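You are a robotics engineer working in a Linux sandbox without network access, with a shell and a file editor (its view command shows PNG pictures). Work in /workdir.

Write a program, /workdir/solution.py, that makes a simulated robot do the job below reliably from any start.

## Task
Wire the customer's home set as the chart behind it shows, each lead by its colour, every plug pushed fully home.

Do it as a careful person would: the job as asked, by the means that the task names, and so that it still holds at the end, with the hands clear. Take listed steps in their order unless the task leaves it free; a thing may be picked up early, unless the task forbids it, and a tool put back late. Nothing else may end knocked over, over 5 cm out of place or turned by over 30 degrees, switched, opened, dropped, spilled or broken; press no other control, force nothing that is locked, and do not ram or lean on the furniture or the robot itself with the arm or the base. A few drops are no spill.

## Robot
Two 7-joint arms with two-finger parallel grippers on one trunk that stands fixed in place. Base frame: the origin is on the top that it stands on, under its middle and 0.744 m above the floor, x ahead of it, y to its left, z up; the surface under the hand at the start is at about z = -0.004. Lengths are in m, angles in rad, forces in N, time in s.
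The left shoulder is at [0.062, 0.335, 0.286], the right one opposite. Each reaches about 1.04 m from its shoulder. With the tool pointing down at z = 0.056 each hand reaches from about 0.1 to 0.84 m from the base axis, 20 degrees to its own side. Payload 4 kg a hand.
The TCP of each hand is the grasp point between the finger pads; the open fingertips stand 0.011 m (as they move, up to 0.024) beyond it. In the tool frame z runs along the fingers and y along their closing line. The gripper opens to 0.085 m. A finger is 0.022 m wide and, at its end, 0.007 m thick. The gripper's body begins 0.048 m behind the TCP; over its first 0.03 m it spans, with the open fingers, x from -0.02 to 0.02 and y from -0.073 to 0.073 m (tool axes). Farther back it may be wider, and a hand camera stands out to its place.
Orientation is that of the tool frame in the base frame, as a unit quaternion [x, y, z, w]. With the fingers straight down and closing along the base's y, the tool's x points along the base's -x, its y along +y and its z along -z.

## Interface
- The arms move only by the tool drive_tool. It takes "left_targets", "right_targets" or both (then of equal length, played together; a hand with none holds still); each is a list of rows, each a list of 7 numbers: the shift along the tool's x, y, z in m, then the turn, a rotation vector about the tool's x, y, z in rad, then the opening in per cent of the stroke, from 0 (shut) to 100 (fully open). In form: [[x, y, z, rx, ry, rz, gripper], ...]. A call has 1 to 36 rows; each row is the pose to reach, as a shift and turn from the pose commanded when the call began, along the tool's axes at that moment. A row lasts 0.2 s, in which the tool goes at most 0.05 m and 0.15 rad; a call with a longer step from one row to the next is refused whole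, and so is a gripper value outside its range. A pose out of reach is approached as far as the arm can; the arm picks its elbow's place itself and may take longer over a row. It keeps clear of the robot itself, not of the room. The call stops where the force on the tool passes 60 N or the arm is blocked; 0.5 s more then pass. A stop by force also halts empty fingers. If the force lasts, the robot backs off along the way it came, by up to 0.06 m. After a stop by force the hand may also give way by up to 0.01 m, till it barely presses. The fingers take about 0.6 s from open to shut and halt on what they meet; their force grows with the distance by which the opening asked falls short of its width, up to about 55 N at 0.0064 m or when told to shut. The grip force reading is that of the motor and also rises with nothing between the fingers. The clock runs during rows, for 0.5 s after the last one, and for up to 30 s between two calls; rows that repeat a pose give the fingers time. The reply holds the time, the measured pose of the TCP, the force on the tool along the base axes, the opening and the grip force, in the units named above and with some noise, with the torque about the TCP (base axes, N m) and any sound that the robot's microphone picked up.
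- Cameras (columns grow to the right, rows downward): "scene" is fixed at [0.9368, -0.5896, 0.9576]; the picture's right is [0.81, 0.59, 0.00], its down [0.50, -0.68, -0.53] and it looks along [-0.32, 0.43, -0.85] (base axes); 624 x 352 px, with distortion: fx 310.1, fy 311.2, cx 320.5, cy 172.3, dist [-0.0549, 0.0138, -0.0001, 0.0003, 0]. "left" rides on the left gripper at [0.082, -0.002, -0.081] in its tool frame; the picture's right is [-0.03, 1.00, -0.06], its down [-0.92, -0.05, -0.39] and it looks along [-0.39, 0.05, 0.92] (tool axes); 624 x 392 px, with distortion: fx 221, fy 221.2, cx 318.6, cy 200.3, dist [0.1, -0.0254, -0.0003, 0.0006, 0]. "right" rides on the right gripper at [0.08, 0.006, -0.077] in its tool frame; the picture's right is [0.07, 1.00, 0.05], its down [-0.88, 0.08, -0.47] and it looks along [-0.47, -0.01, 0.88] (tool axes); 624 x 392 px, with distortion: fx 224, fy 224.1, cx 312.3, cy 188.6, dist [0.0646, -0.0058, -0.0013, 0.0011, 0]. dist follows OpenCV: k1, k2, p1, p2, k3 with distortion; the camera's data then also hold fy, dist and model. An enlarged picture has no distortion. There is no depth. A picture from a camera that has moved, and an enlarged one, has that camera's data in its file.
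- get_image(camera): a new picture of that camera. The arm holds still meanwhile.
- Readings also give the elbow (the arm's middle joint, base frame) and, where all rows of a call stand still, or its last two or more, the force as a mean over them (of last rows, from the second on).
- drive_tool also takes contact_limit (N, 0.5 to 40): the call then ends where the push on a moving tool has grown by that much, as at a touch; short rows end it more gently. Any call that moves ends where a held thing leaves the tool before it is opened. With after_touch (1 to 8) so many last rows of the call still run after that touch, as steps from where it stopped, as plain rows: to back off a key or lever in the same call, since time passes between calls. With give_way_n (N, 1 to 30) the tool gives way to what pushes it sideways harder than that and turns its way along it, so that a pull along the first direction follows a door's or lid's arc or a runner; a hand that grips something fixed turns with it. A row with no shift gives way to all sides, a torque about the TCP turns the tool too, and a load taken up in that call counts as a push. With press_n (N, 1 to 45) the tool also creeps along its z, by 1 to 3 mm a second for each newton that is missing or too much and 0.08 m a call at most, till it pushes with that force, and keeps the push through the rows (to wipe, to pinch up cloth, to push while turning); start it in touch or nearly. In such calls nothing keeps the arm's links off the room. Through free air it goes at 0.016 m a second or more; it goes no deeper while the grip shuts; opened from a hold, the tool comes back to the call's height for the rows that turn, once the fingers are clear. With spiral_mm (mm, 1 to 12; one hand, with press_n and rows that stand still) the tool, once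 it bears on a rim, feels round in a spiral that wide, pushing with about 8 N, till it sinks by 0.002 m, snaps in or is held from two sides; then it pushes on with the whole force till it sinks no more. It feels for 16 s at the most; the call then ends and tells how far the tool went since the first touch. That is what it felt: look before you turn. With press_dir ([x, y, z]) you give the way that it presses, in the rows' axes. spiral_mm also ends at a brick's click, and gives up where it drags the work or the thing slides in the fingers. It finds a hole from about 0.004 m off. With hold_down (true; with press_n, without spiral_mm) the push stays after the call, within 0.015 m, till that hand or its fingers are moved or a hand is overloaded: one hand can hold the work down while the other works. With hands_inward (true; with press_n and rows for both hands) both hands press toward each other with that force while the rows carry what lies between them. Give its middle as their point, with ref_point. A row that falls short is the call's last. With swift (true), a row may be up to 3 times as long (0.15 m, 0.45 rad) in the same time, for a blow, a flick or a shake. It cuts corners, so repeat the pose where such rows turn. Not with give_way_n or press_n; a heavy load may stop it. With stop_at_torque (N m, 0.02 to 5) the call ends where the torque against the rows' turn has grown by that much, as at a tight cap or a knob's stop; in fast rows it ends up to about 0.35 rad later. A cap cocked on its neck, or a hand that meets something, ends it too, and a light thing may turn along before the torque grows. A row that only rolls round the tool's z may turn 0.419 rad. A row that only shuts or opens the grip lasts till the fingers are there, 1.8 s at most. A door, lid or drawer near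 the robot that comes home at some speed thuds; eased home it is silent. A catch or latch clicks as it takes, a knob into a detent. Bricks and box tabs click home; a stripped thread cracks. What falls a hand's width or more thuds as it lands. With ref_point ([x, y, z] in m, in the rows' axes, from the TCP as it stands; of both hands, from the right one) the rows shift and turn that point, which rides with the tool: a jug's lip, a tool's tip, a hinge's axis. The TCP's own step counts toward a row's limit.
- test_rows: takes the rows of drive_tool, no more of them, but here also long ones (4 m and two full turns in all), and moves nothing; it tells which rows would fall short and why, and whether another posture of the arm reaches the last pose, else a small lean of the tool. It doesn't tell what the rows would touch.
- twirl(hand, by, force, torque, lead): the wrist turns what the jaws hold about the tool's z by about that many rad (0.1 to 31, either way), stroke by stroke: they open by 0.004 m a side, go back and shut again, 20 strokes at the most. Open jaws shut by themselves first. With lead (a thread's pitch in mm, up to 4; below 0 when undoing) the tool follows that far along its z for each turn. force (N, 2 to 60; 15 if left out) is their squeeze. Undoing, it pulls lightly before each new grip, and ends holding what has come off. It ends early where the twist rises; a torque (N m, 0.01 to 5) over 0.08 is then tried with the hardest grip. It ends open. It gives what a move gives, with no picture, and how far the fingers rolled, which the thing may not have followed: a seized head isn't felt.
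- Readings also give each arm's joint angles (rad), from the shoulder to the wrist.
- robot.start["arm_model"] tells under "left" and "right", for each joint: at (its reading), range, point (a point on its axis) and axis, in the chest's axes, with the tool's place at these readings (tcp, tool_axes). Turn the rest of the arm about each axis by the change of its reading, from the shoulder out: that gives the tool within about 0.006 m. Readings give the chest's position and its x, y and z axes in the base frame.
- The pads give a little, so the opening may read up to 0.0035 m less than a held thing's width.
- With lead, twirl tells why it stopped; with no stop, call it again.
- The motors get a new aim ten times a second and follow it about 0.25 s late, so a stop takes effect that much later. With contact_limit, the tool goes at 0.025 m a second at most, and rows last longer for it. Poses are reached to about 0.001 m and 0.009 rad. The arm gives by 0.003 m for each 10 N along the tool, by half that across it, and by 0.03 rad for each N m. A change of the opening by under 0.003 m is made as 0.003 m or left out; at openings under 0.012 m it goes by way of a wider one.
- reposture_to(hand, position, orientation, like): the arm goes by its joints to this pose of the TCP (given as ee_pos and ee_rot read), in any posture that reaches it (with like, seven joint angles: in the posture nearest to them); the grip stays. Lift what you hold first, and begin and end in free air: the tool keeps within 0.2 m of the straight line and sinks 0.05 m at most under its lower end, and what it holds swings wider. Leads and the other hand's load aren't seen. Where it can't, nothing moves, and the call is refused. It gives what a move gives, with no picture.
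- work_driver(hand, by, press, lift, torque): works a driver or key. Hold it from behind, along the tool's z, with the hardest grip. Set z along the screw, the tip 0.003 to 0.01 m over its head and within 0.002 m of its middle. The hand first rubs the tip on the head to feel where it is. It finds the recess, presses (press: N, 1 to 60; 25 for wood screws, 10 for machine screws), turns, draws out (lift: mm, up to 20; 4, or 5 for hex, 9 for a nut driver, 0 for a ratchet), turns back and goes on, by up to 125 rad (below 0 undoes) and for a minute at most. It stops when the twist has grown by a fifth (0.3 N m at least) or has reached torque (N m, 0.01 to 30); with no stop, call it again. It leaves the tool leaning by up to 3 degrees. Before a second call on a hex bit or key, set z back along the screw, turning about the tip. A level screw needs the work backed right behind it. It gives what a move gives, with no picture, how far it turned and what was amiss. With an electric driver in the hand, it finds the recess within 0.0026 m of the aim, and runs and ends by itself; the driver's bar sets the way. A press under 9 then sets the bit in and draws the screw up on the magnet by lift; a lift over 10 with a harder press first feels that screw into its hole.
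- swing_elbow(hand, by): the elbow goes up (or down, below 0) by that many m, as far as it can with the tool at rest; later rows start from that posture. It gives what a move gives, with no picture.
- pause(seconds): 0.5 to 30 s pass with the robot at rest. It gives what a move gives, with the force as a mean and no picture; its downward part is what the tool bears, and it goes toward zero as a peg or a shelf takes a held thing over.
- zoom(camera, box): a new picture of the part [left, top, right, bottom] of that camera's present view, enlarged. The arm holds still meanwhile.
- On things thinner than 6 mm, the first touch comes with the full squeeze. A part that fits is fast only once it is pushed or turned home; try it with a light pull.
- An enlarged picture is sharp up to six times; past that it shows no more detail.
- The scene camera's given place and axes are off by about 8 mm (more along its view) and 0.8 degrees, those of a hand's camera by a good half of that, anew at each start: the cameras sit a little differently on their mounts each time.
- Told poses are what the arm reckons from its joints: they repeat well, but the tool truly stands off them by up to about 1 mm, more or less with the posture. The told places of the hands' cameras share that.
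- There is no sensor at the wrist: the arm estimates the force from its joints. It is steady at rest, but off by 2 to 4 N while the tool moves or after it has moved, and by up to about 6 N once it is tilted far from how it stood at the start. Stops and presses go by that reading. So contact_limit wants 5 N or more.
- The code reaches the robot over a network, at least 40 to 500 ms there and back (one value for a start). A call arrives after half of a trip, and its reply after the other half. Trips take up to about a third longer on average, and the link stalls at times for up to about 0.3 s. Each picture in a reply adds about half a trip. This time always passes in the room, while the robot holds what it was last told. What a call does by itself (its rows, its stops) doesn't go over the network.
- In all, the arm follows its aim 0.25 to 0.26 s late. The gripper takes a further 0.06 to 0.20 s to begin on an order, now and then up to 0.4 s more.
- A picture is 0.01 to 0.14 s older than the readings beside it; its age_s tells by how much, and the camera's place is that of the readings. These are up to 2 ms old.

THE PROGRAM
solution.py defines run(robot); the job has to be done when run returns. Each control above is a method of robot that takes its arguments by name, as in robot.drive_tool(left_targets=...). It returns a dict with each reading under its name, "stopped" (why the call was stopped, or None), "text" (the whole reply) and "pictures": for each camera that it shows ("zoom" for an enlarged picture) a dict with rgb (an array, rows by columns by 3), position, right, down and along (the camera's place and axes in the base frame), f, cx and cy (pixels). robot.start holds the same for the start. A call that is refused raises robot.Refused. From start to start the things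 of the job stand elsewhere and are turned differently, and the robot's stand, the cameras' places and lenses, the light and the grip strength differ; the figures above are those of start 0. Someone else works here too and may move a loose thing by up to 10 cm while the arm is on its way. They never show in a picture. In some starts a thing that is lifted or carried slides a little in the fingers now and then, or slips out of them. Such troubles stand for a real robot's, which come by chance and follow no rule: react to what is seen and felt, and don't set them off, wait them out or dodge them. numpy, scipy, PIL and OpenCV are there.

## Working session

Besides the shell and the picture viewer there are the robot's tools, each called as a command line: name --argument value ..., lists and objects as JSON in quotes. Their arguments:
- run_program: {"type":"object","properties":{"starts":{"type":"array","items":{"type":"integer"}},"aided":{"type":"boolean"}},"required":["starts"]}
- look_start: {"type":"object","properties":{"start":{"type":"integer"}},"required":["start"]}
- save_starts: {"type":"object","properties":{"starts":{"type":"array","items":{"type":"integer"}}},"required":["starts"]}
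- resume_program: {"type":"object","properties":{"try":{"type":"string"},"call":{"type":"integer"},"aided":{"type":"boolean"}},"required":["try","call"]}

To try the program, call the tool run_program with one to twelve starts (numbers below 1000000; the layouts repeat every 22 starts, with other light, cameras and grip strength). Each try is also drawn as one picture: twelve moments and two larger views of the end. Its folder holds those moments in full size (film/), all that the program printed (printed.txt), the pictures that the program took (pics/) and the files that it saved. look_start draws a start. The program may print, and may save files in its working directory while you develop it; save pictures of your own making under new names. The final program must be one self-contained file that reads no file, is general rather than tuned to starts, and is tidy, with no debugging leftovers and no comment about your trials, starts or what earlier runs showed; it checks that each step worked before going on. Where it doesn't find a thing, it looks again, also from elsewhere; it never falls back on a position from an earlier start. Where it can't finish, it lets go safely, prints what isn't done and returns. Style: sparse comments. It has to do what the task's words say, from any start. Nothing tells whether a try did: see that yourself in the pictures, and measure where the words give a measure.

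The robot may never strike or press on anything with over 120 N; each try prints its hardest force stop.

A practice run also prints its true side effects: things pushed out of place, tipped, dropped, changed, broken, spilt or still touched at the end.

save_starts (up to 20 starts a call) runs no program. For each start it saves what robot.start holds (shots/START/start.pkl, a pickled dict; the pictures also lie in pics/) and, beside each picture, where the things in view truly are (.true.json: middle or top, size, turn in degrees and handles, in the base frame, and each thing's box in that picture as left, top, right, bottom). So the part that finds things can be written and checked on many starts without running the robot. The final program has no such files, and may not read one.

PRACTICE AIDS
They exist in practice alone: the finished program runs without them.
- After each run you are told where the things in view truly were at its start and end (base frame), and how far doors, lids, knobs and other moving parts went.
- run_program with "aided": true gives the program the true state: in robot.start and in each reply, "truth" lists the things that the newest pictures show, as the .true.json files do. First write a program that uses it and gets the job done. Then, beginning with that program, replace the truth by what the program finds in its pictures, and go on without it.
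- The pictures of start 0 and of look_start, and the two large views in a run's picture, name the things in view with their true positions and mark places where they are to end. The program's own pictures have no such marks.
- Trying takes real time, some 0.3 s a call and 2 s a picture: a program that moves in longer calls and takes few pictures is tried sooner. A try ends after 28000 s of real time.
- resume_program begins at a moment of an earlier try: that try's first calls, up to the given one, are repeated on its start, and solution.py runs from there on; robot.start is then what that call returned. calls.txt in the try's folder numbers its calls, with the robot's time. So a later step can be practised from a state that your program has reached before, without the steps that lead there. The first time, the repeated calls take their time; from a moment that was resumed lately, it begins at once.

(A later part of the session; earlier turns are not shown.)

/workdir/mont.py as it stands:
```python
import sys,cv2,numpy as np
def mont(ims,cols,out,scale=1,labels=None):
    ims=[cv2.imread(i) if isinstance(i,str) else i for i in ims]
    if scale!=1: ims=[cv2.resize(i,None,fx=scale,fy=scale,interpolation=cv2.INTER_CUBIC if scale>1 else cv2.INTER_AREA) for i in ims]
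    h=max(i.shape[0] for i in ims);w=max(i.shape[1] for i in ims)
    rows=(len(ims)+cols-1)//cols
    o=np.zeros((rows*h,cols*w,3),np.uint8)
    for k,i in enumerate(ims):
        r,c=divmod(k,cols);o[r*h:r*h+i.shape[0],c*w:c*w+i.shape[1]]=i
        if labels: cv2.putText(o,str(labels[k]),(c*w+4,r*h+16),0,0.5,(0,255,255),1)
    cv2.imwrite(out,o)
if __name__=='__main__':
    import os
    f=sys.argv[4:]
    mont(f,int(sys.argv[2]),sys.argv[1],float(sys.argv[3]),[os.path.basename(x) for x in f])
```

```bash
cd /workdir && cat rv.py | head -80 && python3 rv.py 021:68 2>&1 | head -5
```

```text
# run viewer: load(dir) -> R with .views (each has .n, .truth), .notes, .bench ; attempts
import core,lg,numpy as np,sys,warnings,cv2
from core import *
from sv import seg,draw,BGR
from mont import mont
warnings.simplefilter('ignore'); np.set_printoptions(precision=3,suppress=True,linewidth=220); core.note=lambda *a,**k:None
def obj(v):
    if isinstance(v,list): return [obj(x) for x in v]
        d={k:obj(x) for k,x in v.items() if k!='__c'}
        if '__c' not in v: return d
        c=getattr(core,v['__c']); o=c.__new__(c); o.__dict__.update(d); return o
    return v
class Run:
    def __init__(s,name):
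        s.name=name; s.L=lg.read('runs/'+name); s.ev=[]; st=s.L[0][2]; s.views=[]; s.bench=None
        for n,kw,r in s.L:
            if n=='note':
                r=obj(r); r['n']=st.get('n'); r['st']=st; s.ev.append((kw,r))
                if kw=='mapped': s.bench=r['bench']; s.wall=r['wall']; s.mounts=r['mounts']; s.map=r
            elif n=='zoom' and 'refused' not in r:
                h=kw['camera']; v=View(r['pictures']['zoom'],np.zeros(6),Arm(None,h,st).pose,st[h+'_grip_width']); v.arm=h; v.truth=r.get('truth'); v.n=r['n']; v.st=st
                s.views.append(v); s.ev.append(('view',v))
            elif 'refused' not in r: st=r; s.ev.append(('call',dict(r,kw=kw,name=n)))
        if s.bench:
            for v in s.views: v.remount(s.mounts[v.arm])
            s.casts={h:colour_cast([v for v in s.views if v.arm==h and v.n<=s.map['n'] and v.hand[2]<0.2],s.bench) for h in s.mounts}
            for v in s.views: v.cast=s.casts[v.arm]; v.cut_out=None
        s.att=[]; cur=None; pend=[]
        for w,r in s.ev:
            if w in('survey','again','final'):
                cur={w:r,'n':r['n'],'over':pend[-4:],'views':[],'push':[],'calls':[],'ev':[]}
                if s.att and w=='survey': s.att[-1]['views']=s.att[-1]['views'][:-4]
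                s.att.append(cur)
            elif w=='view':
                pend.append(r)
                if cur: cur['views'].append(r)
            elif cur and w=='call': cur['calls'].append(r)
            elif cur and w=='push': cur['push'].append(r)
            elif cur: cur[w]=r; r['view']=pend[-1]
            if cur: cur['ev'].append((w,r))
    def loc(s,p): return '(%d,%d|%d)'%(*(1000*np.array(s.bench.local(p.middle)[:2])),np.degrees(wrap(p.heading-s.bench.heading)))
    def plain(s,i):
        a=s.att[i]; P=a['push']
        return 'attempt' in a and 'trouble' not in a and 'caught' not in a and 'snag' not in a and P and P[-1]['snapped'] and sum(r['asked']==0 for r in P)==1 and len(P)<=8 and a['seated']['off'][0]<0.0016 and a['seated']['score']>0.5 and not any('leant' in c['text'] for c in a['calls'])
    def short(s,i):
        a=s.att[i]; return '%s%d:%d'%(a['attempt']['plug'].colour[:3],a['attempt']['socket'],[r['asked'] for r in a['push'] if r['snapped']][0])
    def line(s,i):
        a=s.att[i]; mm=lambda v:','.join('%.1f'%x for x in np.atleast_1d(1000*v))
        t='%d n%d'%(i,a['n'])+(' miss%d'%a['survey']['missing'] if a.get('survey',{}).get('missing') else '')
        if 'again' in a: t+=' AGAIN %d'%a['again']['socket']
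        if 'attempt' in a: r=a['attempt']; t+=' %s %s%s s%.1f>%d%s'%(r['arm'][0],r['plug'].colour,s.loc(r['plug']),r['plug'].score,r['socket'],'' if r['free'] else '!%d'%(1000*(np.imag(r['place']) if np.ndim(r['place'])==0 else r['place'][1])))
        if 'inspected' in a: p=a['inspected']['plug']; t+=' i%.1f z%d'%(p.score,round(1000*s.bench.local(p.middle)[2]))
        if 'grasp' in a: g=a['grasp']['grasp']; t+=' %s c%.1f t%.2f'%('SQ' if g.square else 'st%d'%(g.width*1000)+(s.loc(a['goal']['goal']) if 'goal' in a else ''),g.cost,np.hypot(*g.pose[3:5]))
        if 'haul' in a: t+=' HAUL%d(%d,%d)'%(1000*a['haul']['distance'],*(1000*np.array(s.bench.local(a['haul']['spot'])[:2])))
        if 'snag' in a: t+=' SNAG'
        if 'inspected' in a and abs(a['inspected']['plug'].state[5])>0.5: t+=' ROLL%.1f'%a['inspected']['plug'].state[5]
        if 'caught' in a: t+=' CAUGHT%s'%a['caught']['force']
        if 'hover' in a and (a['hover']['score']<0.5 or np.abs(a['hover']['shift'][:2]).max()>0.0015): t+=' h%.2f[%s]'%(a['hover']['score'],mm(a['hover']['shift'][:2]))
        if 'touch' in a: t+=' touch'+mm(a['touch']['short'])
        if 'grip' in a: t+=' w'+mm(a['grip']['width'])
        for w,r in a['ev']:
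            if w=='inhand': t+=' ih%.2f[%s]'%(r['score'],mm(r['off']))
        if a['push']: t+=' P '+' '.join('%s/%d%s'%(mm(r['gap']),r['force'],'*'*r['snapped']) for r in a['push'] if r.get('asked',1))
        if 'final' in a: S=[r for w,r in a['ev'] if w=='seated']; t+=' FINAL min%.2f gap%s'%(min(r['score'] for r in S),mm(np.percentile([r['off'][0] for r in S],[0,100]))) if S else ' FINAL'
        elif 'seated' in a: t+=' seat%.1f[%s]'%(a['seated']['score'],mm(a['seated']['off']))
        if any('leant' in c['text'] for c in a['calls']): t+=' LEANT'
        if 'trouble' in a: t+=' !! '+a['trouble']['why'][:60]+a['trouble'].get('error','')
        return t
def calls(R,a,b):
    for w,r in R.ev:
        if w=='call' and a<=r['n']<=b:
            h=r['kw'].get('hand') or ('left' if 'left_targets' in r['kw'] else 'right'); A=Arm(None,h,r)
            print(r['n'],r['name'][:5],h[0],r['clock'],np.round(A.pose,4),r[h+'_force'],r[h+'_grip_width'],np.round(r[h+'_joint angles'],1),str(lg.extra(r))[:110])
if __name__=='__main__':
    import glob
    for n in [x for a in sys.argv[1:] if a[0]!='-' for x in sorted(glob.glob('runs/'+(a if '_' in a else a+'_*')),key=lambda x:int(x.split('start')[1]))]:
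        R=Run(n[5:]); print('==',n[5:],'L%d'%(int(n.split('start')[1])%22),'cpu',[round(r['cpu']) for w,r in R.ev if w not in('view','call')][-1:],'t',[r['clock'] for w,r in R.ev if w=='call'][-1:],' '.join(R.short(i) for i in range(len(R.att)) if R.plain(i)),open(n+'/printed.txt').read().replace('Not done: the','ND').replace('plug is not home in socket','').replace('\n',' ')[:300])
        seen={}
        for i,a in enumerate(R.att):
```

```bash
cd /workdir && cat pv.py ov.py cv.py av.py
```

```text
# plans per attempt
from rv import *
for x in sys.argv[1:]:
    n,k,*r=x.split(':'); R=Run(n+'_start'+k); b=R.bench; lo,hi=map(int,r[0].split('-')) if r else (0,99)
    for i,a in enumerate(R.att):
        if 'attempt' in a and lo<=i<=hi:
            r=a['attempt']; P=r['plan']; g=a.get('grasp',{}).get('grasp')
            print(i,r['arm'][0],r['plug'].colour[:3]+R.loc(r['plug']),'SQ' if g and g.square else R.loc(a['goal']['goal']) if 'goal' in a else '','|',len(P),' '.join('%d%s'%(n,'' if pl else '>%d'%round(g.imag*100)) for n,g,pl in P[:14]))
# ov.py 018:11:0,5,9 ... -> v/a.png plan mosaics of the surveys (devices at the bottom, socket 0 on the right)
from rv import *
def plan(R,i,px=0.0012):
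    a=R.att[i]; b=R.bench; G=grid(b.point(0,0,0.008),b.normal,np.arange(0.3,-0.035,-px),b.along,np.arange(0.9,-0.15,-px))
    S=np.array([v.sample(G,v.unhidden()) for v in a['over']]); D=np.array([np.abs((G-v.eye)@b.along) for v in a['over']])+9*np.isnan(S[...,0])
    im=np.take_along_axis(S,D.argmin(0)[None,...,None],0)[0]; im=np.uint8(255*(np.nan_to_num(im)/255)**0.8)[...,::-1].copy()
    uv=lambda p:(int((0.9-b.local(p)[1])/px),int((0.3-b.local(p)[0])/px))
    for p in a['survey']['plugs']: cv2.circle(im,uv(p.middle),2,(255,0,255),-1)
    if 'attempt' in a: cv2.circle(im,uv(a['attempt']['plug'].middle),22,(255,0,255),1)
    if 'grasp' in a: cv2.arrowedLine(im,uv(a['attempt']['plug'].middle),uv(a['goal']['goal'].middle if 'goal' in a else b.sockets[a['attempt']['socket']].centre),(255,0,255),1)
    cv2.putText(im,'%s:%d'%(R.name.split('start')[1],i),(3,14),0,0.5,(0,255,255)); return im
if __name__=='__main__':
    ims=[]
    for x in sys.argv[1:]:
        n,k,i=x.split(':'); R=Run(n+'_start'+k); ims+=[plan(R,int(j)) for j in i.split(',')]
    mont(ims,2,'v/a.png')
# cv.py 019:32:21 ... -> the three close views of attempts
from rv import *
RR={}; ims=[]
for x in sys.argv[1:]:
    n,k,i=x.split(':'); n=n+'_start'+k; R=RR[n]=RR.get(n) or Run(n)
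    for j in i.split(','):
        for v in R.att[int(j)]['views'][:2]:
            im=v.rgb[...,::-1][:,90:534].copy(); cv2.putText(im,k+':'+j,(3,14),0,0.5,(0,255,255)); ims.append(im)
mont(ims,4,'v/a.png')
# av.py run:att ... -> v/a.png, one row per attempt: inspect, plan+fingers, hover, held, before, last
from rv import *
def row(R,i):
    a=R.att[i]; V=a['views']; print(R.name,R.line(i)); ims=[]
    p=a['inspected']['plug'] if 'inspected' in a else a['attempt']['plug']
    ims.append(draw(V[0],[p]))
    if 'grasp' in a:
        g=a['grasp']['grasp']; sp0=a['inspected'].get('spot',p.tail); k=V.index(a['inspected']['view'])-2; V=V[k:]; r=Relief(R.bench,sp0,p,V[:3],a['inspected']['others'])
        sp=np.arange(-0.09,0.09,0.0005); plan=grid(np.r_[sp0[:2],R.bench.table+0.005],np.eye(3)[1],sp,np.eye(3)[0],sp)
        im=np.uint8(np.nan_to_num(V[2].sample(plan)))[...,::-1].copy(); h=cv2.applyColorMap(np.uint8(np.clip(r.heights/0.024,0,1)*255),cv2.COLORMAP_JET)
        for o in(im,h):
            for s in(-1,1):
                c=g.pose[:3]+np.array([[x,s*(g.opening/2+y),0.0242] for x,y in((-.011,0),(.011,0),(.011,.007),(-.011,.007))])@axes_of(g.pose).T
                cv2.polylines(o,[np.int32((c[:,:2]-r.corner)/0.0005)],1,(255,0,255))
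        f=lambda o:cv2.resize(o.transpose(1,0,2)[::-1,::-1][70:310,84:276],(312,388))
        ims.append(np.hstack([f(im),f(h)]))
    for v in V[3:][:4]:
        q=[]
        if v is a.get('hover',{}).get('view'): q=[p]
        if v is a.get('held',{}).get('view'): q=[a['held']['plug']]
        if v is a.get('before',{}).get('view'): q=[a['before']['plug']]
        q=[r['plug'] for w,r in a['ev'] if w=='inhand' and r['view'] is v] or q
        ims.append(draw(v,q))
    return (ims+[ims[0]*0]*6)[:6]
if __name__=='__main__':
    RR={}; ims=[]
    for x in sys.argv[1:]:
        n,k,i=x.split(':'); n=n+'_start'+k; R=RR[n]=RR.get(n) or Run(n)
        for j in i.split(','): ims+=row(R,int(j))
    mont(ims,6,'v/a.png',0.53)
```

```bash
cd /workdir && python3 rv.py 021_start68 021_start76 021_start79
```

```text
== 021_start68 L2 cpu [667] t [3812.9] yel9:22 bla1:22 blu8:22 bla3:22 red4:28 red5:16 gre0:36 ND green  3. ND yellow  7. ND blue  8. ND white  11. ND white  12. 
0 n94 miss2 r green(151,220|40) s0.9>2!220 i0.8 z6 st14(80,286|3) c1.8 t0.55 w14.5
1 n127 miss2 r green(218,141|39) s0.8>0!40 i0.8 z6 st4(168,175|136) c2.8 t0.21 HAUL360(72,280) SNAG h0.93[-0.3,1.6] w2.7
2 n163 miss2 r green(213,135|64) s0.8>0!100 i0.8 z7 st3(167,177|131) c3.1 t0.45 HAUL267(155,321) h0.90[0.9,2.2] w2.7
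3 n200 miss2 l yellow(139,578|30) s0.6>9!580 i0.5 z6 st14(65,585|2) c1.7 t0.45 w14.5
4 n234 miss2 r black(146,9|25) s1.0>1!60 i1.0 z6 st11(64,64|2) c1.7 t0.37 w11.6
5 n265 miss3 r green(210,132|88) s0.8>0!160 i0.8 z6 st3(167,171|122) c2.4 t0.45 HAUL215(150,350) h0.91[-1.7,-1.1] w2.4
6 n306 miss3 r blue(32,256|0) s0.8>8!280 i0.7 z6 st14(49,299|0) c1.5 t0.08 w14.5
7 n332 miss2 r black(155,131|-45) s0.6>3!160 i0.7 z6 st11(62,158|-12) c2.2 t0.45 w11.6
9 n404 miss3 l red(70,459|-49) s0.7>5!420 i0.5 z8 st3 c2.2 t0.26 w7.7 !! the fingers closed to 0.0077 m
10 n431 miss2 r blue(28,213|18) s0.8>7!240 i0.7 z6 st14(65,233|1) c1.5 t0.00 w14.5
11 n458 miss3 r blue(66,232|2) s0.9>7!260 i0.9 z6 st14(95,251|3) c1.5 t0.08 w14.5
12 n485 miss2 l yellow(81,516|32) s0.5>6!420 i0.5 z6 st14(50,412|16) c1.6 t0.15 w14.5
13 n513 miss3 l yellow(50,411|35) s0.7>6!500 i0.7 z8 st14(65,505|3) c1.6 t0.15 w14.5
14 n540 miss2 r green(164,192|87) s0.8>0!120 i0.7 z5 st14(64,113|3) c3.9 t0.55 w14.5
15 n566 miss3 r red(76,369|-62) s0.8>4!340 i0.7 z8 st4 c2.3 t0.20 w7.7 !! the fingers closed to 0.0077 m
16 n593 miss3 r red(72,367|-56) s0.8>4!340 i0.7 z6 st3(80,335|-27) c1.8 t0.29 w2.7
17 n623 miss3 l yellow(61,504|21) s0.5>6!540 i0.5 z6 st14(79,536|2) c1.5 t0.08 w14.5
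18 n651 miss3 l red(73,453|-41) s0.7>5!400 i0.6 z6 st4(55,409|-3) c1.6 t0.26 w7.1
19 n682 miss3 r blue(76,296|-23) s0.8>8!460 i0.8 z7 st14(49,459|1) c3.7 t0.15 w15.1
20 n710 miss2 l yellow(67,530|18) s0.5>6!500 i0.4 z6 st14(93,505|1) c1.5 t0.08 h0.49[-0.0,0.1] w14.5
21 n736 miss2 r black(62,68|19) s1.0>1!100 i0.9 z5 st11(64,98|1) c1.5 t0.08 w11.6
23 n799 miss2 l yellow(86,504|34) s0.6>6!540 i0.5 z6 st14(63,536|1) c1.1 t0.15 w14.8
25 n864 miss3 r blue(81,308|47) s0.9>7!480 i0.8 z7 st14(93,450|5) c1.6 t0.21 w14.5
26 n895 miss2 r red(76,343|-24) s0.7>4!280 i0.7 z6 st3 c1.7 t0.21 w7.7 !! the fingers closed to 0.0077 m
27 n921 miss2 r black(72,229|-34) s0.9>3!260 i0.8 z5 st11(50,258|-3) c1.5 t0.08 w11.2
28 n948 miss2 r red(72,340|-17) s0.7>4!300 i0.7 z6 st14(50,307|-16) c1.3 t0.15 w14.5
29 n975 miss2 r red(52,307|-13) s0.7>4!340 i0.7 z6 st14(62,349|-13) c0.9 t0.08 w14.5
30 n1002 miss2 r red(62,350|-21) s0.7>4!300 i0.7 z6 st14(71,305|-2) c1.1 t0.15 w14.5
31 n1035 miss2 l blue(93,428|34) s0.8>7!360 i0.8 z6 st14(65,364|14) c1.7 t0.45 w14.8
32 n1064 miss2 r blue(63,366|25) s0.9>7!340 i0.9 z6 st14(94,345|2) c1.6 t0.15 w14.5
33 n1095 miss2 r green(61,223|31) s0.8>0!160 i0.8 z6 st14(71,190|3) c1.0 t0.08 w14.5
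34 n1122 miss2 r green(36,206|22) s0.8>0!160 i0.8 z6 st14(65,189|2) c0.9 t0.08 w14.5
37 n1224 miss2 r blue(88,355|47) s0.8>7!320 i0.8 z7 st14(64,325|4) c1.6 t0.26 w14.5
38 n1254 miss2 l red(56,408|-16) s0.8>5!380 i0.8 z6 st14(56,385|-16) c2.3 t0.15 w15.1
39 n1286 miss2 r blue(66,330|32) s0.8>7!300 i0.8 z6 st14(92,305|3) c0.9 t0.15 w14.5
40 n1312 miss2 r blue(75,328|45) s0.8>7!300 i0.7 z6 st14(50,304|22) c1.0 t0.15 w14.5
41 n1339 miss2 r red(54,387|-16) s0.7>5!360 i0.7 z6 st14(61,354|-1) c1.6 t0.26 w14.5
42 n1370 miss2 r green(45,433|-17) s0.6>2!400 i0.7 z12 st14(69,393|-1) c1.0 t0.21 w14.5
43 n1397 miss2 r blue(69,311|32) s0.8>7!460 i0.8 z6 st14(76,442|5) c1.2 t0.15 w14.8
44 n1431 miss2 r red(54,362|-15) s0.7>5!320 i0.7 z6 st14(65,326|-7) c1.7 t0.15 w14.5
45 n1461 miss2 r red(63,326|-8) s0.7>5!360 i0.8 z6 st14(79,357|-4) c1.6 t0.08 w14.5
46 n1488 miss2 l red(75,359|-22) s0.7>5 i0.7 z6 st3(50,320|-11) c1.8 t0.26 HAUL46(137,334) w2.4
47 n1515 miss2 r red(44,301|12) s0.7>5!340 i0.8 z6 st14(63,334|2) c1.1 t0.08 w14.8
   n 50 {}
== 021_start76 L10 cpu [409] t [3385.7] gre0:22 bla3:28 gre2:22 whi10:28 whi11:22 bla1:22 red4:22 yel9:22 blu8:22 red5:16 blu7:22 ND yellow  7. 
0 n88 r black(170,51|-1) s1.0>3!51 i1.0 z6 st11(64,82|0) c1.8 t0.45 w11.5
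1 n120 r blue(41,352|33) s0.9>8!440 i0.9 z6 st14(63,433|3) c1.5 t0.08 w14.9
2 n153 r green(71,181|27) s0.9>2!260 i0.9 z6 st14(56,256|13) c2.1 t0.15 w14.9
6 n294 l yellow(53,635|-28) s0.9>9!600 i0.9 z5 st14(65,596|-29) c1.6 t0.08 w14.9
9 n396 l blue(62,434|8) s0.9>8!360 i0.9 z5 st14(64,365|8) c1.6 t0.15 w14.9
10 n427 r black(115,-3|-105) s0.9>1!100 i0.7 z5 st11(72,-34|5) c2.6 t0.45 w11.5
12 n497 r blue(63,365|23) s0.9>8!420 i0.9 z5 st14(63,420|12) c1.6 t0.15 w14.9
13 n529 l red(76,489|0) s1.0>4!460 i0.9 z5 st3(52,463|0) c2.1 t0.21 w6.5
14 n555 l red(52,468|-7) s1.0>4!460 i0.9 z5 st14(94,466|0) c1.5 t0.08 w14.9
15 n582 l red(93,465|0) s1.0>4!380 i0.9 z5 st14(64,374|0) c1.6 t0.21 w14.9
16 n609 l blue(63,420|11) s0.9>8!460 i0.9 z5 st14(64,461|12) c1.6 t0.15 w14.9
17 n636 l red(73,508|-1) s1.0>5!420 i1.0 z6 st14(64,414|0) c1.6 t0.15 w14.9
21 n777 l blue(117,312|62) s0.4>7!400 i0.5 z5 st4(104,383|91) c2.3 t0.37 HAUL262(162,500) w2.4
22 n811 l blue(91,363|98) s0.8>7!420 i0.8 z9 st14(65,416|8) c2.0 t0.29 w15.6
23 n842 l red(16,468|5) s0.9>5 i0.9 z7 st14(47,322|0) c1.6 t0.00 w14.9
25 n911 l yellow(29,531|-71) s0.8>6!540 i0.9 z15 st14 c2.1 t0.37 w19.2 !! the fingers closed to 0.0192 m
26 n937 l yellow(31,534|-71) s0.9>6!540 i0.9 z14 st14 c1.3 t0.10 w18.7 !! the fingers closed to 0.0187 m
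27 n961 r blue(17,372|61) s0.8>7!380 i1.0 z7 st4(54,383|31) c2.7 t0.21 w2.9
28 n994 r blue(26,395|68) s0.8>7!440 i0.9 z7 st3(44,443|5) c2.6 t0.21 w2.9
30 n1063 l yellow(62,546|-59) s0.8>6 i0.9 z15 st14(50,382|-6) c1.7 t0.08 w14.9
31 n1091 r yellow(43,391|60) s0.8>6 i0.9 z10 st12 c1.8 t0.29 ROLL-0.8 w18.7 !! the fingers closed to 0.0187 m
33 n1147 l yellow(43,391|58) s0.9>6 i0.9 z5 HAUL32(87,413) !! the fingers cannot get at it
34 n1163 l yellow(43,392|61) s0.7>6 i0.9 z11 st4(45,371|25) c3.0 t0.37 ROLL-0.8 w2.4
35 n1197 l yellow(35,407|33) s0.7>6 i0.9 z10 st12(140,396|90) c4.3 t0.08 SNAG ROLL-1.3 w12.7 seat0.6[-0.1,0.2] !! the left arm was stopped: stopped in row 2 (left hand): the 
36 n1234 l yellow(50,424|29) s0.7>6 i0.7 z9 st12(141,458|91) c1.5 t0.08 SNAG ROLL-1.3 w12.7 seat0.9[-0.7,-0.2] !! the left arm cannot get there over the partition
37 n1287 r yellow(51,451|63) s0.8>6 i0.9 z8 SQ c2.2 t0.21 ROLL0.7 w19.2 !! the fingers closed to 0.0192 m
38 n1312 r yellow(58,458|53) s0.8>6 i0.9 z8 st3(101,464|7) c2.3 t0.39 ROLL0.6 w1.6
39 n1343 l yellow(48,451|59) s0.7>6 i0.8 z8 st3 c2.8 t0.21 ROLL0.6 w0.0 !! the fingers closed to 0.0000 m
40 n1369 l yellow(78,471|30) s0.6>6 i0.9 z8 st3(24,464|29) c3.4 t0.25 ROLL0.5 w2.9
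41 n1398 l yellow(32,454|50) s0.9>6 i0.9 z5 HAUL30(42,444) !! the fingers cannot get at it
46 n1501 l yellow(32,454|50) s0.9>6 i0.9 z5 st4(25,466|5) c1.9 t0.10 w2.4
48 n1545 r yellow(26,446|43) s0.9>6 i1.0 z5 st4(34,465|4) c1.4 t0.26 w2.4
   n 50 {(6, 'the fingers closed to 0.0187 m'): 3, (6, 'the fingers cannot get at it'): 8}
== 021_start79 L13 cpu [634] t [3512.8] bla3:22 gre2:36 gre0:36 bla1:28 yel9:22 blu8:16 ND red  5. ND red  6. ND yellow  7. ND blue  8. ND white  11. ND white  12. 
0 n86 r green(170,169|29) s0.8>0!80 i0.7 z6 st14(69,85|2) c1.8 t0.55 w14.5
2 n159 l white(34,656|5) s0.9>11!720 i0.9 z6 st20(59,722|5) c2.1 t0.33 w20.8
3 n186 r white(57,721|-5) s0.9>11!720 !! the right arm cannot look there
4 n197 r green(122,231|-13) s0.8>2 i0.8 z6 SQ c1.0 t0.26 w14.9 ih0.73[3.3]
6 n264 r green(74,91|22) s0.8>0!-39 i0.8 z6 st14(64,-46|2) c1.5 t0.08 w14.5
7 n293 r blue(119,330|-65) s0.8>8!320 i0.7 z6 st14(65,326|-7) c1.8 t0.33 w15.2
8 n322 r blue(67,321|-34) s0.7>8!360 i0.8 z8 st14(64,360|-3) c1.5 t0.08 w14.5
9 n349 r blue(83,290|-74) s0.8>7!260 i0.7 z6 st14(65,254|-7) c1.7 t0.15 w15.2
10 n377 r white(57,721|-5) s1.0>11!720 !! the right arm cannot look there
11 n388 r blue(79,335|-40) s0.7>8!300 i0.8 z6 st14(64,306|-3) c1.6 t0.15 w14.5
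12 n416 r red(50,405|24) s0.9>4!360 i0.9 z6 st14(63,366|2) c1.7 t0.00 w14.5
13 n445 r red(25,455|24) s0.9>5!420 i0.9 z6 st14(61,424|12) c1.8 t0.13 w14.5
14 n472 r green(58,15|34) s0.8>0!100 i0.7 z6 st4(62,99|3) c2.2 t0.26 w2.3
15 n502 r black(18,0|48) s0.6>1!60 i0.6 z5 st11(55,61|0) c3.2 t0.00 w11.6
18 n608 r white(57,722|-5) s1.0>11!720 i1.0 z6 st4(67,673|-73) c3.2 t0.45 HAUL358(112,623) w2.3
19 n639 r blue(69,298|-30) s0.7>8!480 i0.8 z6 st14(67,471|-6) c1.2 t0.08 w14.5
20 n666 r red(65,372|33) s0.9>4!280 i0.9 z6 st14(64,285|3) c1.5 t0.08 w14.5
21 n693 r yellow(43,572|-3) s0.9>9!600 i0.9 z6 st14(48,602|0) c1.8 t0.15 w14.5
23 n760 r white(49,543|22) s0.9>10!640 i0.9 z6 st20(57,636|2) c1.2 t0.15 w20.5
24 n792 r yellow(46,509|-23) s0.8>6!540 i0.9 z6 st14(64,538|-23) c1.6 t0.15 w14.5
25 n821 r yellow(56,539|-38) s0.9>6!480 i0.9 z6 st14(64,474|-3) c1.7 t0.15 w14.5
26 n850 r yellow(60,473|-3) s0.8>6!500 i0.9 z7 st14(49,503|0) c1.6 t0.15 w14.9
27 n877 r yellow(45,502|-10) s0.9>6!540 i0.9 z6 st14(63,531|-9) c1.5 t0.08 w14.5
28 n905 r white(56,637|-3) s0.9>10!640 i0.8 z6 st20(65,643|-1) c1.2 t0.29 w21.1
29 n935 r white(63,644|-5) s0.9>10!640 i0.8 z6 st20(65,634|-6) c1.4 t0.29 w21.1
30 n966 r blue(101,362|-29) s0.8>8!460 i0.8 z6 st14(49,461|-2) c1.2 t0.26 w14.5
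31 n993 r red(64,305|40) s0.8>4!280 i0.9 z6 st14(79,273|4) c1.5 t0.08 w14.5
32 n1022 r yellow(38,499|-19) s0.9>6!540 i0.9 z6 st14(67,540|-9) c0.9 t0.08 w14.5
33 n1050 r red(72,309|34) s0.9>4!280 i0.8 z6 st14(67,273|3) c0.9 t0.08 w14.5
34 n1078 r red(24,389|30) s0.9>5 i0.8 z6 HAUL38(8,388) !! the fingers cannot get at it
35 n1101 r red(24,390|30) s0.9>5 i0.9 z6 st14(59,334|6) c4.9 t0.15 w14.5
36 n1128 r yellow(26,486|-19) s0.8>6!420 i0.9 z6 st14(67,426|-2) c1.2 t0.00 w14.9
37 n1155 r blue(108,386|-31) s0.6>8 i0.7 z6 st14(56,465|-2) c1.3 t0.55 w14.5
38 n1187 r white(63,635|-4) s0.9>10!640 i0.8 z6 st20(66,640|-1) c1.4 t0.29 w21.1
39 n1220 r red(92,335|53) s0.9>4!280 i0.9 z6 st14(63,278|26) c1.2 t0.21 w14.5
40 n1250 r yellow(35,468|-9) s0.9>6!520 i0.9 z6 st14(49,521|0) c0.9 t0.08 w14.5
41 n1278 r yellow(33,522|-25) s0.9>6!460 i0.9 z6 st14(59,468|-12) c1.2 t0.15 w14.5
43 n1344 r blue(22,215|-19) s0.7>7!300 i0.4 z10 st14(59,305|10) c2.6 t0.08 SNAG w14.9 seat0.9[-0.2,-0.4] !! the right arm was stopped: stopped in row 5 (right hand): th
44 n1380 r blue(64,222|49) s0.8>7!300 i0.6 z12 st14(71,303|1) c2.0 t0.25 SNAG h0.48[-0.5,-0.0] w14.5 seat0.8[-0.7,-0.6] !! the right arm was stopped: stopped in row 2 (right hand): th
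45 n1412 r blue(67,228|65) s0.6>7!300 i0.6 z13 st3(68,299|1) c2.1 t0.15 SNAG w3.3 seat0.8[-0.5,0.5] !! the right arm was stopped: stopped in row 4 (right hand): th
46 n1448 r blue(68,224|63) s0.7>7!300 i0.7 z6 st3(84,288|64) c2.3 t0.34 HAUL54(123,230) SNAG h0.00[0.2,1.5] w2.6 seat0.9[-0.5,0.1] !! the right arm was stopped: stopped in row 3 (right hand): th
47 n1480 r blue(74,199|55) s0.7>7!300 i0.7 z14 st4(118,262|55) c2.8 t0.37 SNAG w2.3 seat0.9[-0.7,0.3] !! the right arm was stopped: stopped in row 2 (right hand): th
48 n1513 r blue(67,210|11) s0.5>7!300 i0.6 z15 st12(142,306|100) c1.7 t0.08 SNAG ROLL1.4 w12.9 seat0.9[-0.5,-0.2] !! the right arm was stopped: stopped in row 4 (right hand): th
49 n1562 r blue(78,208|63) s0.7>7!300 i0.6 z15 st3(102,281|69) c2.4 t0.47 SNAG h0.51[-1.8,-0.0] w2.3 !! the right arm was stopped: stopped in row 3 (right hand): th
   n 50 {}
```

```bash
cd /workdir && python3 ov.py 021:68:0,3,6,15,26,36,42,49 && python3 pv.py 021:68:0-49
```

```text
0 r gre(151,220|40) (80,286|3) | 17 0>6 3>14 9>58 5>42 8>46 4 5 7 3 2>16 2 0 1>10 9
1 r gre(218,141|39) (168,175|136) | 18 0>4 3>14 9>58 2>10 0>-4 1>6 0 5>42 8>32 8 4 5 7 3
2 r gre(213,135|64) (167,177|131) | 17 0>10 3>18 1>6 9>58 2>14 0 9 5>42 8>32 1 8 4 5 7
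3 l yel(139,578|30) (65,585|2) | 17 9>58 0>16 0 1>6 2>10 3>16 5>42 8>46 4 5 7 9 6 3
4 r bla(146,9|25) (64,64|2) | 18 1>6 0>16 0 3>16 2>12 5>42 8>32 7>26 3 2 8 7>46 4 9
5 r gre(210,132|88) (167,171|122) | 18 0>16 3>12 0 5>42 3>16 2>12 8>32 7>26 3 2 8 7>46 4 5
6 r blu(32,256|0) (49,299|0) | 16 8>28 3>16 5>42 8 2>26 0>12 7>46 3 2 0 4 5 9 6
7 r bla(155,131|-45) (62,158|-12) | 23 3>16 0>12 7>26 2>20 0 2>12 6>50 3 2 11>54 5>42 10>46 11 10
8 l yel(65,585|5) SQ | 14 9 0>12 7>26 3 2 0 5>42 8 7>46 4 5 1 6 7
9 l red(70,459|-49)  | 14 5>42 2>26 0>2 2>12 0 8>46 4 5 7 6 3 2 8 1
10 r blu(28,213|18) (65,233|1) | 19 7>24 0>12 10>64 10 2>20 0 4>34 5>40 6>44 8 4>28 5 6 7
11 r blu(66,232|2) (95,251|3) | 15 7>26 0>12 3 2 0 5>42 8>46 4>30 5>38 7 4 5 6 1
12 l yel(81,516|32) (50,412|16) | 30 6>42 0>12 2>20 0 2>12 7>20 8>26 11>50 8>26 8>26 8>26 8>28 11>54 10>50
13 l yel(50,411|35) (65,505|3) | 14 6>50 0>12 3 2 0 5>42 6>54 8 7>46 4 5 6 7 1
14 r gre(164,192|87) (64,113|3) | 19 0>12 2>20 0 6>54 11>50 2>12 3 2 10>42 11 10 5>42 8 7>46
15 r red(76,369|-62)  | 14 4>34 0 5>40 6>54 8 2>12 7>44 3 2 4 1 5 6 7
16 r red(72,367|-56) (80,335|-27) | 14 4>34 0 5>40 6>44 8 2>12 4>28 5 6 7 3 2 4 1
17 l yel(61,504|21) (79,536|2) | 15 6>54 8>40 4>30 7>34 3 8 5>38 7 2>16 2 0 4 5 6
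18 l red(73,453|-41) (55,409|-3) | 13 5>40 8>44 8 7>44 3 2>16 2 0 4 5 6 1 7
19 r blu(76,296|-23) (49,459|1) | 11 8>46 8 7>46 3 2 4 5 6 7 0 1
20 l yel(67,530|18) (93,505|1) | 19 6>50 6>54 8 7>46 4>28 5>34 2>38 5>42 2>32 4>36 2>26 0 2 4
21 r bla(62,68|19) (64,98|1) | 20 1>10 6>54 8 7>46 4>28 5>34 2>38 5>42 2>32 4>36 2>26 0>6 2 4
22 r bla(63,99|5) SQ | 19 1 6>54 8 7>46 4>28 5>34 2>38 5>42 2>32 4>36 2>26 0 2 3>22
23 l yel(86,504|34) (63,536|1) | 17 6>54 8 7>46 4>28 5>34 2>38 5>42 2>32 4>36 2>26 0 2 3 4
24 l blu(51,458|-25) SQ | 10 8 7>46 2>26 0 2 4 5 6 7 3
25 r blu(81,308|47) (93,450|5) | 10 7>48 2>28 0>4 2 0 3 4 5 6 7
26 r red(76,343|-24)  | 21 4>28 7>36 7>32 5>36 2>40 7>44 2>32 0>16 3>20 2>24 0>4 2>16 3 2
27 r bla(72,229|-34) (50,258|-3) | 16 3>26 4>30 5>38 7>34 2>42 7>46 2>34 0>16 2>22 0 2 3 4 5
28 r red(72,340|-17) (50,307|-16) | 15 4>30 5>38 7>34 2>42 7>46 2>34 0>16 2>22 0 2 3 4 5 6
29 r red(52,307|-13) (62,349|-13) | 16 4>34 4>30 5>38 7>34 2>42 7>46 2>34 0>16 2>22 0 2 3 4 5
30 r red(62,350|-21) (71,305|-2) | 15 4>30 5>38 7>34 2>42 7>46 2>34 0>16 2>22 0 2 3 4 5 6Traceback (most recent call last):
  File "/workdir/pv.py", line 8, in <module>
    print(i,r['arm'][0],r['plug'].colour[:3]+R.loc(r['plug']),'SQ' if g and g.square else R.loc(a['goal']['goal']) if 'goal' in a else '','|',len(P),' '.join('%d%s'%(n,'' if pl else '>%d'%round(g.imag*100)) for n,g,pl in P[:14]))
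                                                                                                                                              ~~~^^^
TypeError: object of type 'NoneType' has no len()
```

View /workdir/v/a.png

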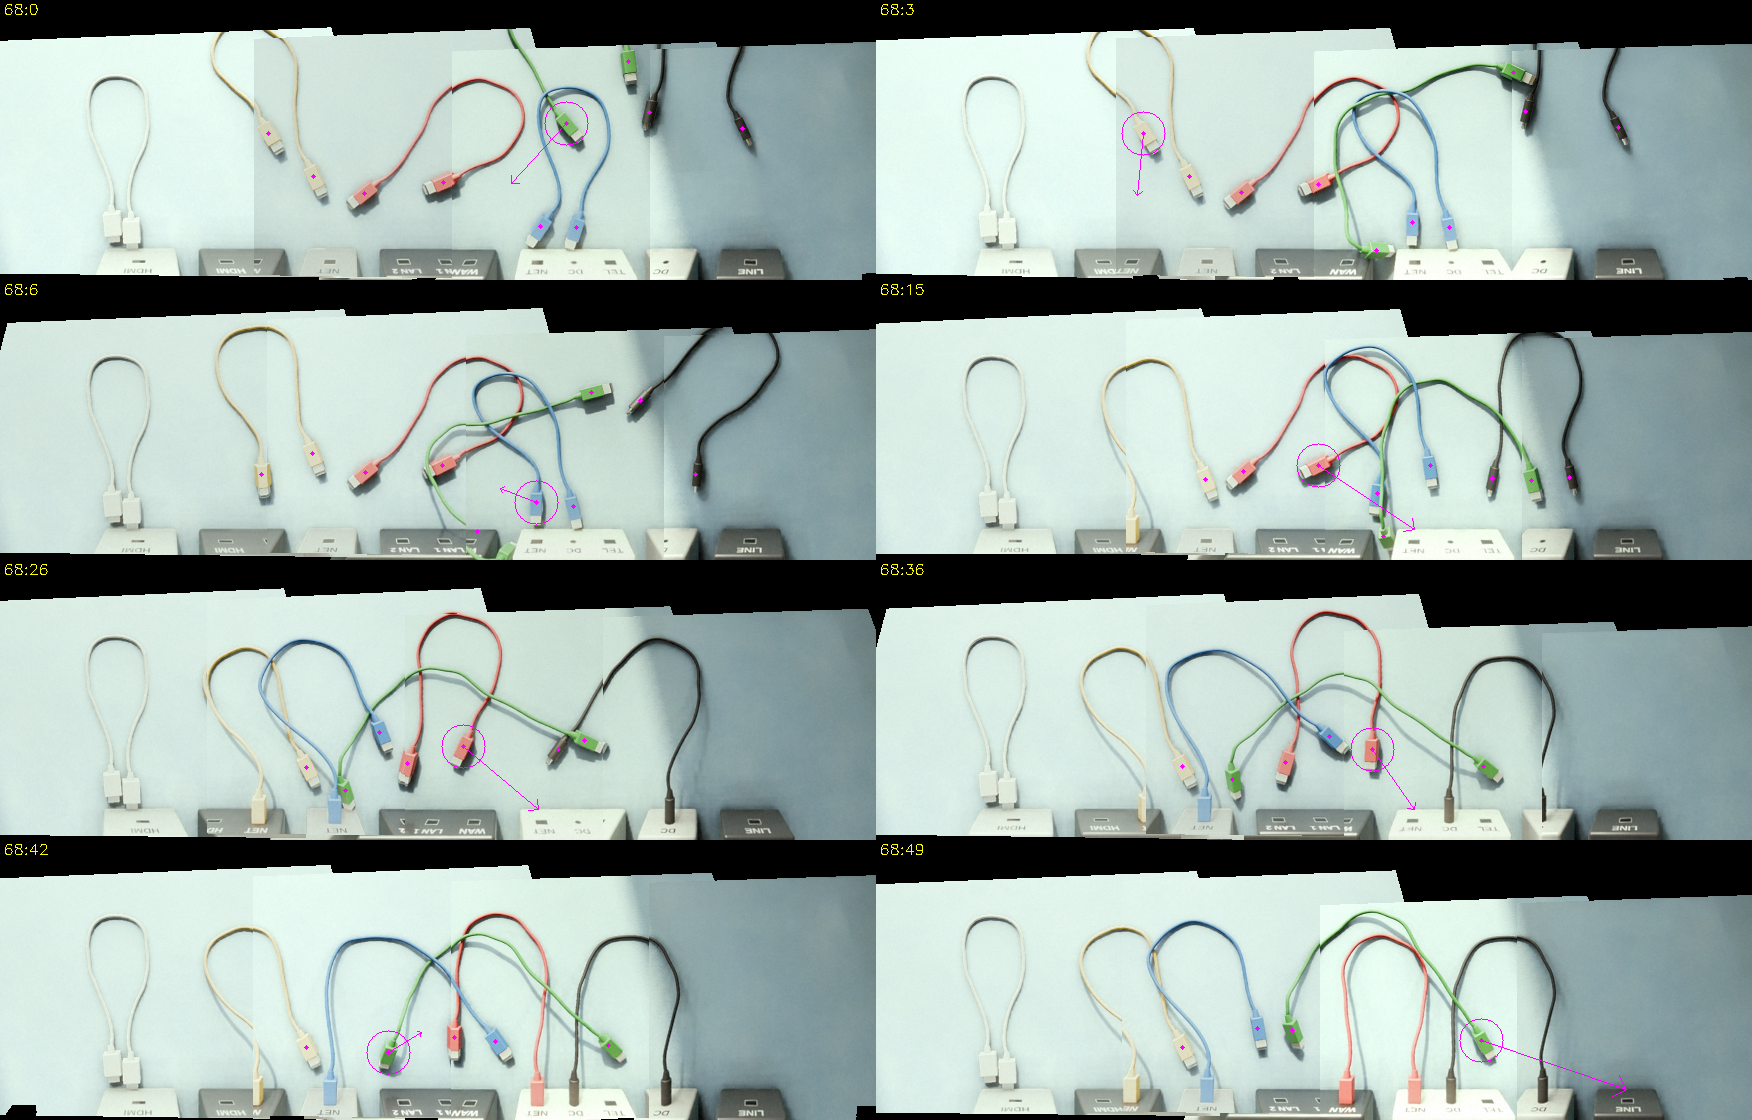

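```bash
cd /workdir && sed -i "s/P=r\['plan'\];/P=r['plan'] or [];/" pv.py && python3 ov.py 021:76:0,13,18,20,21,25,30,31 && python3 pv.py 021:76:0-30 && cp v/a.png v/b.png && python3 ov.py 021:79:0,9,19,25,31,37,42,44 && python3 pv.py 021:79:0-44
```

```text
0 r bla(170,51|-1) (64,82|0) | 21 1>0 3>8 8>44 7>38 4>34 0>12 2 3 4 5 6>50 9 0>4 1
1 r blu(41,352|33) (63,433|3) | 18 8>44 7>38 2>26 4>34 0 3 2 1 4 5 6>50 9 6>54 8
2 r gre(71,181|27) (56,256|13) | 22 2>26 0 3 2 1 8>36 4>40 5>46 6>50 9 10>64 10 6>54 8
3 r gre(98,166|1) SQ | 21 0 3 2 1 8>36 7>30 4>40 5>46 6>50 9 6>54 8 4>34 5>40
4 r bla(65,81|9) SQ | 20 3 2 1 8>36 7>30 4>40 5>46 6>50 9 6>54 8 4>34 5>40 7>44
5 r gre(45,260|-45) SQ | 18 2 8>36 4>40 5>46 6>50 9 10 6>54 8 1 4>36 5>42 7>46 4
6 l yel(53,635|-28) (65,596|-29) | 19 9>60 7>36 1 10 9>68 6>60 11 8>56 4>40 5>46 7>50 4 5 7
7 l whi(72,741|41) SQ | 18 10 7>36 1 9>68 6>60 8>56 4>40 5>46 11 7>50 4 5 7 8>50
8 l whi(31,745|-10) SQ | 18 11 1>10 8>36 4>40 5>46 6>50 9 8>54 4>34 5>40 6>46 7>50 4 5
9 l blu(62,434|8) (64,365|8) | 15 8>36 4>40 5>46 6>50 9 6>54 8 1 4>36 5>42 7>46 4 5 6
10 r bla(115,-3|-105) (72,-34|5) | 12 1>10 8>42 7>36 4>46 4 8>46 7 5 6 9 8 1
11 r bla(71,-28|48) SQ | 11 1 8>42 7>36 4>46 4 8>46 7 5 6 9 8
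12 r blu(63,365|23) (63,420|12) | 10 8>42 7>36 4>46 4 8>46 7 5 6 9 8
13 l red(76,489|0) (52,463|0) | 15 4>46 8>36 4>40 5>46 6>50 9 6>54 8 4>34 5>40 7>44 4 5 6
14 l red(52,468|-7) (94,466|0) | 9 4>46 7>36 4 8>46 7 5 6 9 8
15 l red(93,465|0) (64,374|0) | 10 4>38 7>34 4 5>30 8>48 7 5 6 9 8
16 l blu(63,420|11) (64,461|12) | 9 8>46 5>42 4 7>38 5 7 6 9 8
17 l red(73,508|-1) (64,414|0) | 8 5>42 4 7>38 5 7 6 9 8
18 r red(65,375|16) SQ | 11 4 7>36 5 8>42 6>46 8 9 6>40 7>44 6 7
19 l yel(75,587|-52) SQ | 6 9 8 7>38 5 7 6
20 l blu(61,458|-6) SQ | 5 8 7>38 5 7 6
21 l blu(117,312|62) (104,383|91) | 4 7>40 5 7 6
22 l blu(91,363|98) (65,416|8) | 6 7>42 5>32 5 6>38 7 6
23 l red(16,468|5) (47,322|0) | 4 5 7 6>38 6
24 r red(38,314|55) SQ | 5 5 6>54 7>44 7 6
25 l yel(29,531|-71)  | 4 6>54 7>44 6 7
26 l yel(31,534|-71)  | 4 6>54 7>44 6 7
27 r blu(17,372|61) (54,383|31) | 4 7>38 7 6>38 6
28 r blu(26,395|68) (44,443|5) | 3 7>44 6 7
29 l blu(31,463|-23) SQ | 2 7 6
30 l yel(62,546|-59) (50,382|-6) | 1 6
0 r gre(170,169|29) (69,85|2) | 21 0>8 3 2>16 2 0>-6 11>72 1 10>64 9 4 0 8>40 7>34 5>30
1 r bla(99,129|-29) SQ | 18 3 2 11>72 10>64 9 4 0>-6 1 0 8>42 7>38 10 5 8>48
2 l whi(34,656|5) (59,722|5) | 18 11>72 2 10>64 9 0>-4 4 1 0 8>40 7>34 5>30 8>48 7 6
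3 r whi(57,721|-5)  | 18 11>72 2 0>-4 1 0 10>62 11 10 9 4 8>40 7>34 5>30 8>48
4 r gre(122,231|-13) SQ | 18 2 11>72 0>-4 10>62 11 10 1 9 4 0 8>40 7>34 5>30 8>48
5 r gre(48,168|12) SQ | 16 2 11>72 10>64 11 10 9 4 0>-4 1 5>30 0 8>46 7 6
6 r gre(74,91|22) (64,-46|2) | 15 0>-4 1 10>62 10 11>74 11 9 4 0 5>30 8>46 7 6 5
7 r blu(119,330|-65) (65,326|-7) | 19 8>32 10>62 10 11>74 11 9 4>36 1>8 5>42 0 1 8>46 4>32 5>38
8 r blu(67,321|-34) (64,360|-3) | 19 8>36 7>32 4 1>8 10>64 1 11>74 11 8>40 10 9 7>36 5>32 8>48
9 r blu(83,290|-74) (65,254|-7) | 19 7>26 1>8 1 7>30 10>64 11>72 11 10 9 4 8>40 7>34 5>30 8>48
10 r whi(57,721|-5)  | 18 11>72 10>64 1>8 10 11 0 9 1 8>30 4>34 5>40 6>44 8 4>30
11 r blu(79,335|-40) (64,306|-3) | 22 8>30 10>62 11>74 10 11 9 0>10 1>6 4>34 0 5>40 6>44 8 4>30
12 r red(50,405|24) (63,366|2) | 18 4>36 0>-4 1 10>64 10 9 0 5>42 8>46 4>30 5>38 7 11>74 11
13 r red(25,455|24) (61,424|12) | 17 5>42 10>62 11>74 1>8 0 11 10 9 8>46 4>30 5>38 7 4 5
14 r gre(58,15|34) (62,99|3) | 17 0>10 1>6 10>62 0 11>72 8>48 11 10 9 4>30 5>38 7 4 5
15 r bla(18,0|48) (55,61|0) | 16 1>6 0 8>48 4>30 5>38 10>64 7 10 4 5 11>72 11 9 6
16 r gre(61,103|2) SQ | 15 0 10>64 8>48 10 11>72 11 9 4>30 5>38 7 4 5 6 8
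17 r bla(47,54|20) SQ | 14 1 8>48 4>30 5>38 7 4 5 11>72 10>62 10 11 9 6 8
18 r whi(57,722|-5) (67,673|-73) | 13 11>72 8>48 4>30 5>36 7 4 10>64 11 5 10 9 6 8
19 r blu(69,298|-30) (67,471|-6) | 12 8>48 10 11>72 11 9 4>30 5>36 7 4 5 6 8
20 r red(65,372|33) (64,285|3) | 12 4>28 5 7>38 8>48 10 11>74 7 11 4 9 6 8
21 r yel(43,572|-3) (48,602|0) | 14 9>60 10>64 7>26 6>54 8 11>72 11 9 5>36 7 4 5 10 6
22 r yel(49,600|-20) SQ | 12 9 10>64 10 6>54 8 7>44 4 5 11>74 11 6 7
23 r whi(49,543|22) (57,636|2) | 11 10>64 6>54 8 11>72 7>44 4 11 10 5 6 7
24 r yel(46,509|-23) (64,538|-23) | 11 6>54 8 7>44 4 5 10>64 10 11>74 6 7 11
25 r yel(56,539|-38) (64,474|-3) | 13 6>48 6>44 8 4>34 4>28 5 10>64 10 6 11>74 7 11 4
26 r yel(60,473|-3) (49,503|0) | 12 6>50 6>54 8 5>38 7 4 5 11>74 10>64 6 10 11
27 r yel(45,502|-10) (63,531|-9) | 12 6>54 7>26 8 5>38 7 4 5 10>64 11>74 10 11 6
28 r whi(56,637|-3) (65,643|-1) | 11 10>64 8>46 5>38 7 4 5 6 8 11>74 10 11
29 r whi(63,644|-5) (65,634|-6) | 11 10>64 8>46 5>38 7 4 5 6 11>74 11 10 8
30 r blu(101,362|-29) (49,461|-2) | 11 8>46 5>38 7 4 5 6 10>64 10 11>72 11 8
31 r red(64,305|40) (79,273|4) | 12 4>28 5 8>38 6>44 8 6 10>64 7 4 10 11>74 11
32 r yel(38,499|-19) (67,540|-9) | 12 6>54 7>36 8 4 11>74 7>44 5 10>64 10 11 6 7
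33 r red(72,309|34) (67,273|3) | 13 4>28 7>32 5>36 8>46 7 4 11>74 10>64 5 6 11 10 8
34 r red(24,389|30)  | 11 5 8>38 6>42 8 10>64 6 10 7 11>72 11 4
35 r red(24,390|30) (59,334|6) | 11 5 8>38 6>42 8 10>64 10 11>74 11 6 7 4
36 r yel(26,486|-19) (67,426|-2) | 16 6>42 8>46 5>38 4>34 7>30 4 7>34 10>64 5>30 11>72 8 10 6 11
37 r blu(108,386|-31) (56,465|-2) | 14 8 5>38 4>34 7>30 4 7>34 5>30 6 7 10>64 11>72 5 11 10
38 r whi(63,635|-4) (66,640|-1) | 13 10>64 5>42 4>38 7>34 4 7>38 5 7 6 11>74 11 8 10
39 r red(92,335|53) (63,278|26) | 15 4>28 4>34 7>30 4 7>34 5>30 8>52 6 11>74 7 10>64 10 11 5
40 r yel(35,468|-9) (49,521|0) | 17 6>52 8>44 5>38 4>34 7>30 4 7>34 5>30 8>48 7 5 6 8 11>72
41 r yel(33,522|-25) (59,468|-12) | 17 6>46 6>50 6>54 8 5>38 5>44 10>64 11>72 10 4>38 7>34 4 7>40 5
42 r blu(59,408|-28) SQ | 14 8 5>38 4>34 7>30 4 7>34 10>64 5>30 6 11>74 7 10 5 11
43 r blu(22,215|-19) (59,305|10) | 11 7>30 5>44 4 7>40 5 7 6 11>74 10>64 11 10
44 r blu(64,222|49) (71,303|1) | 11 7>30 4 7>38 5>32 5 7 6 11>72 10>64 10 11
```

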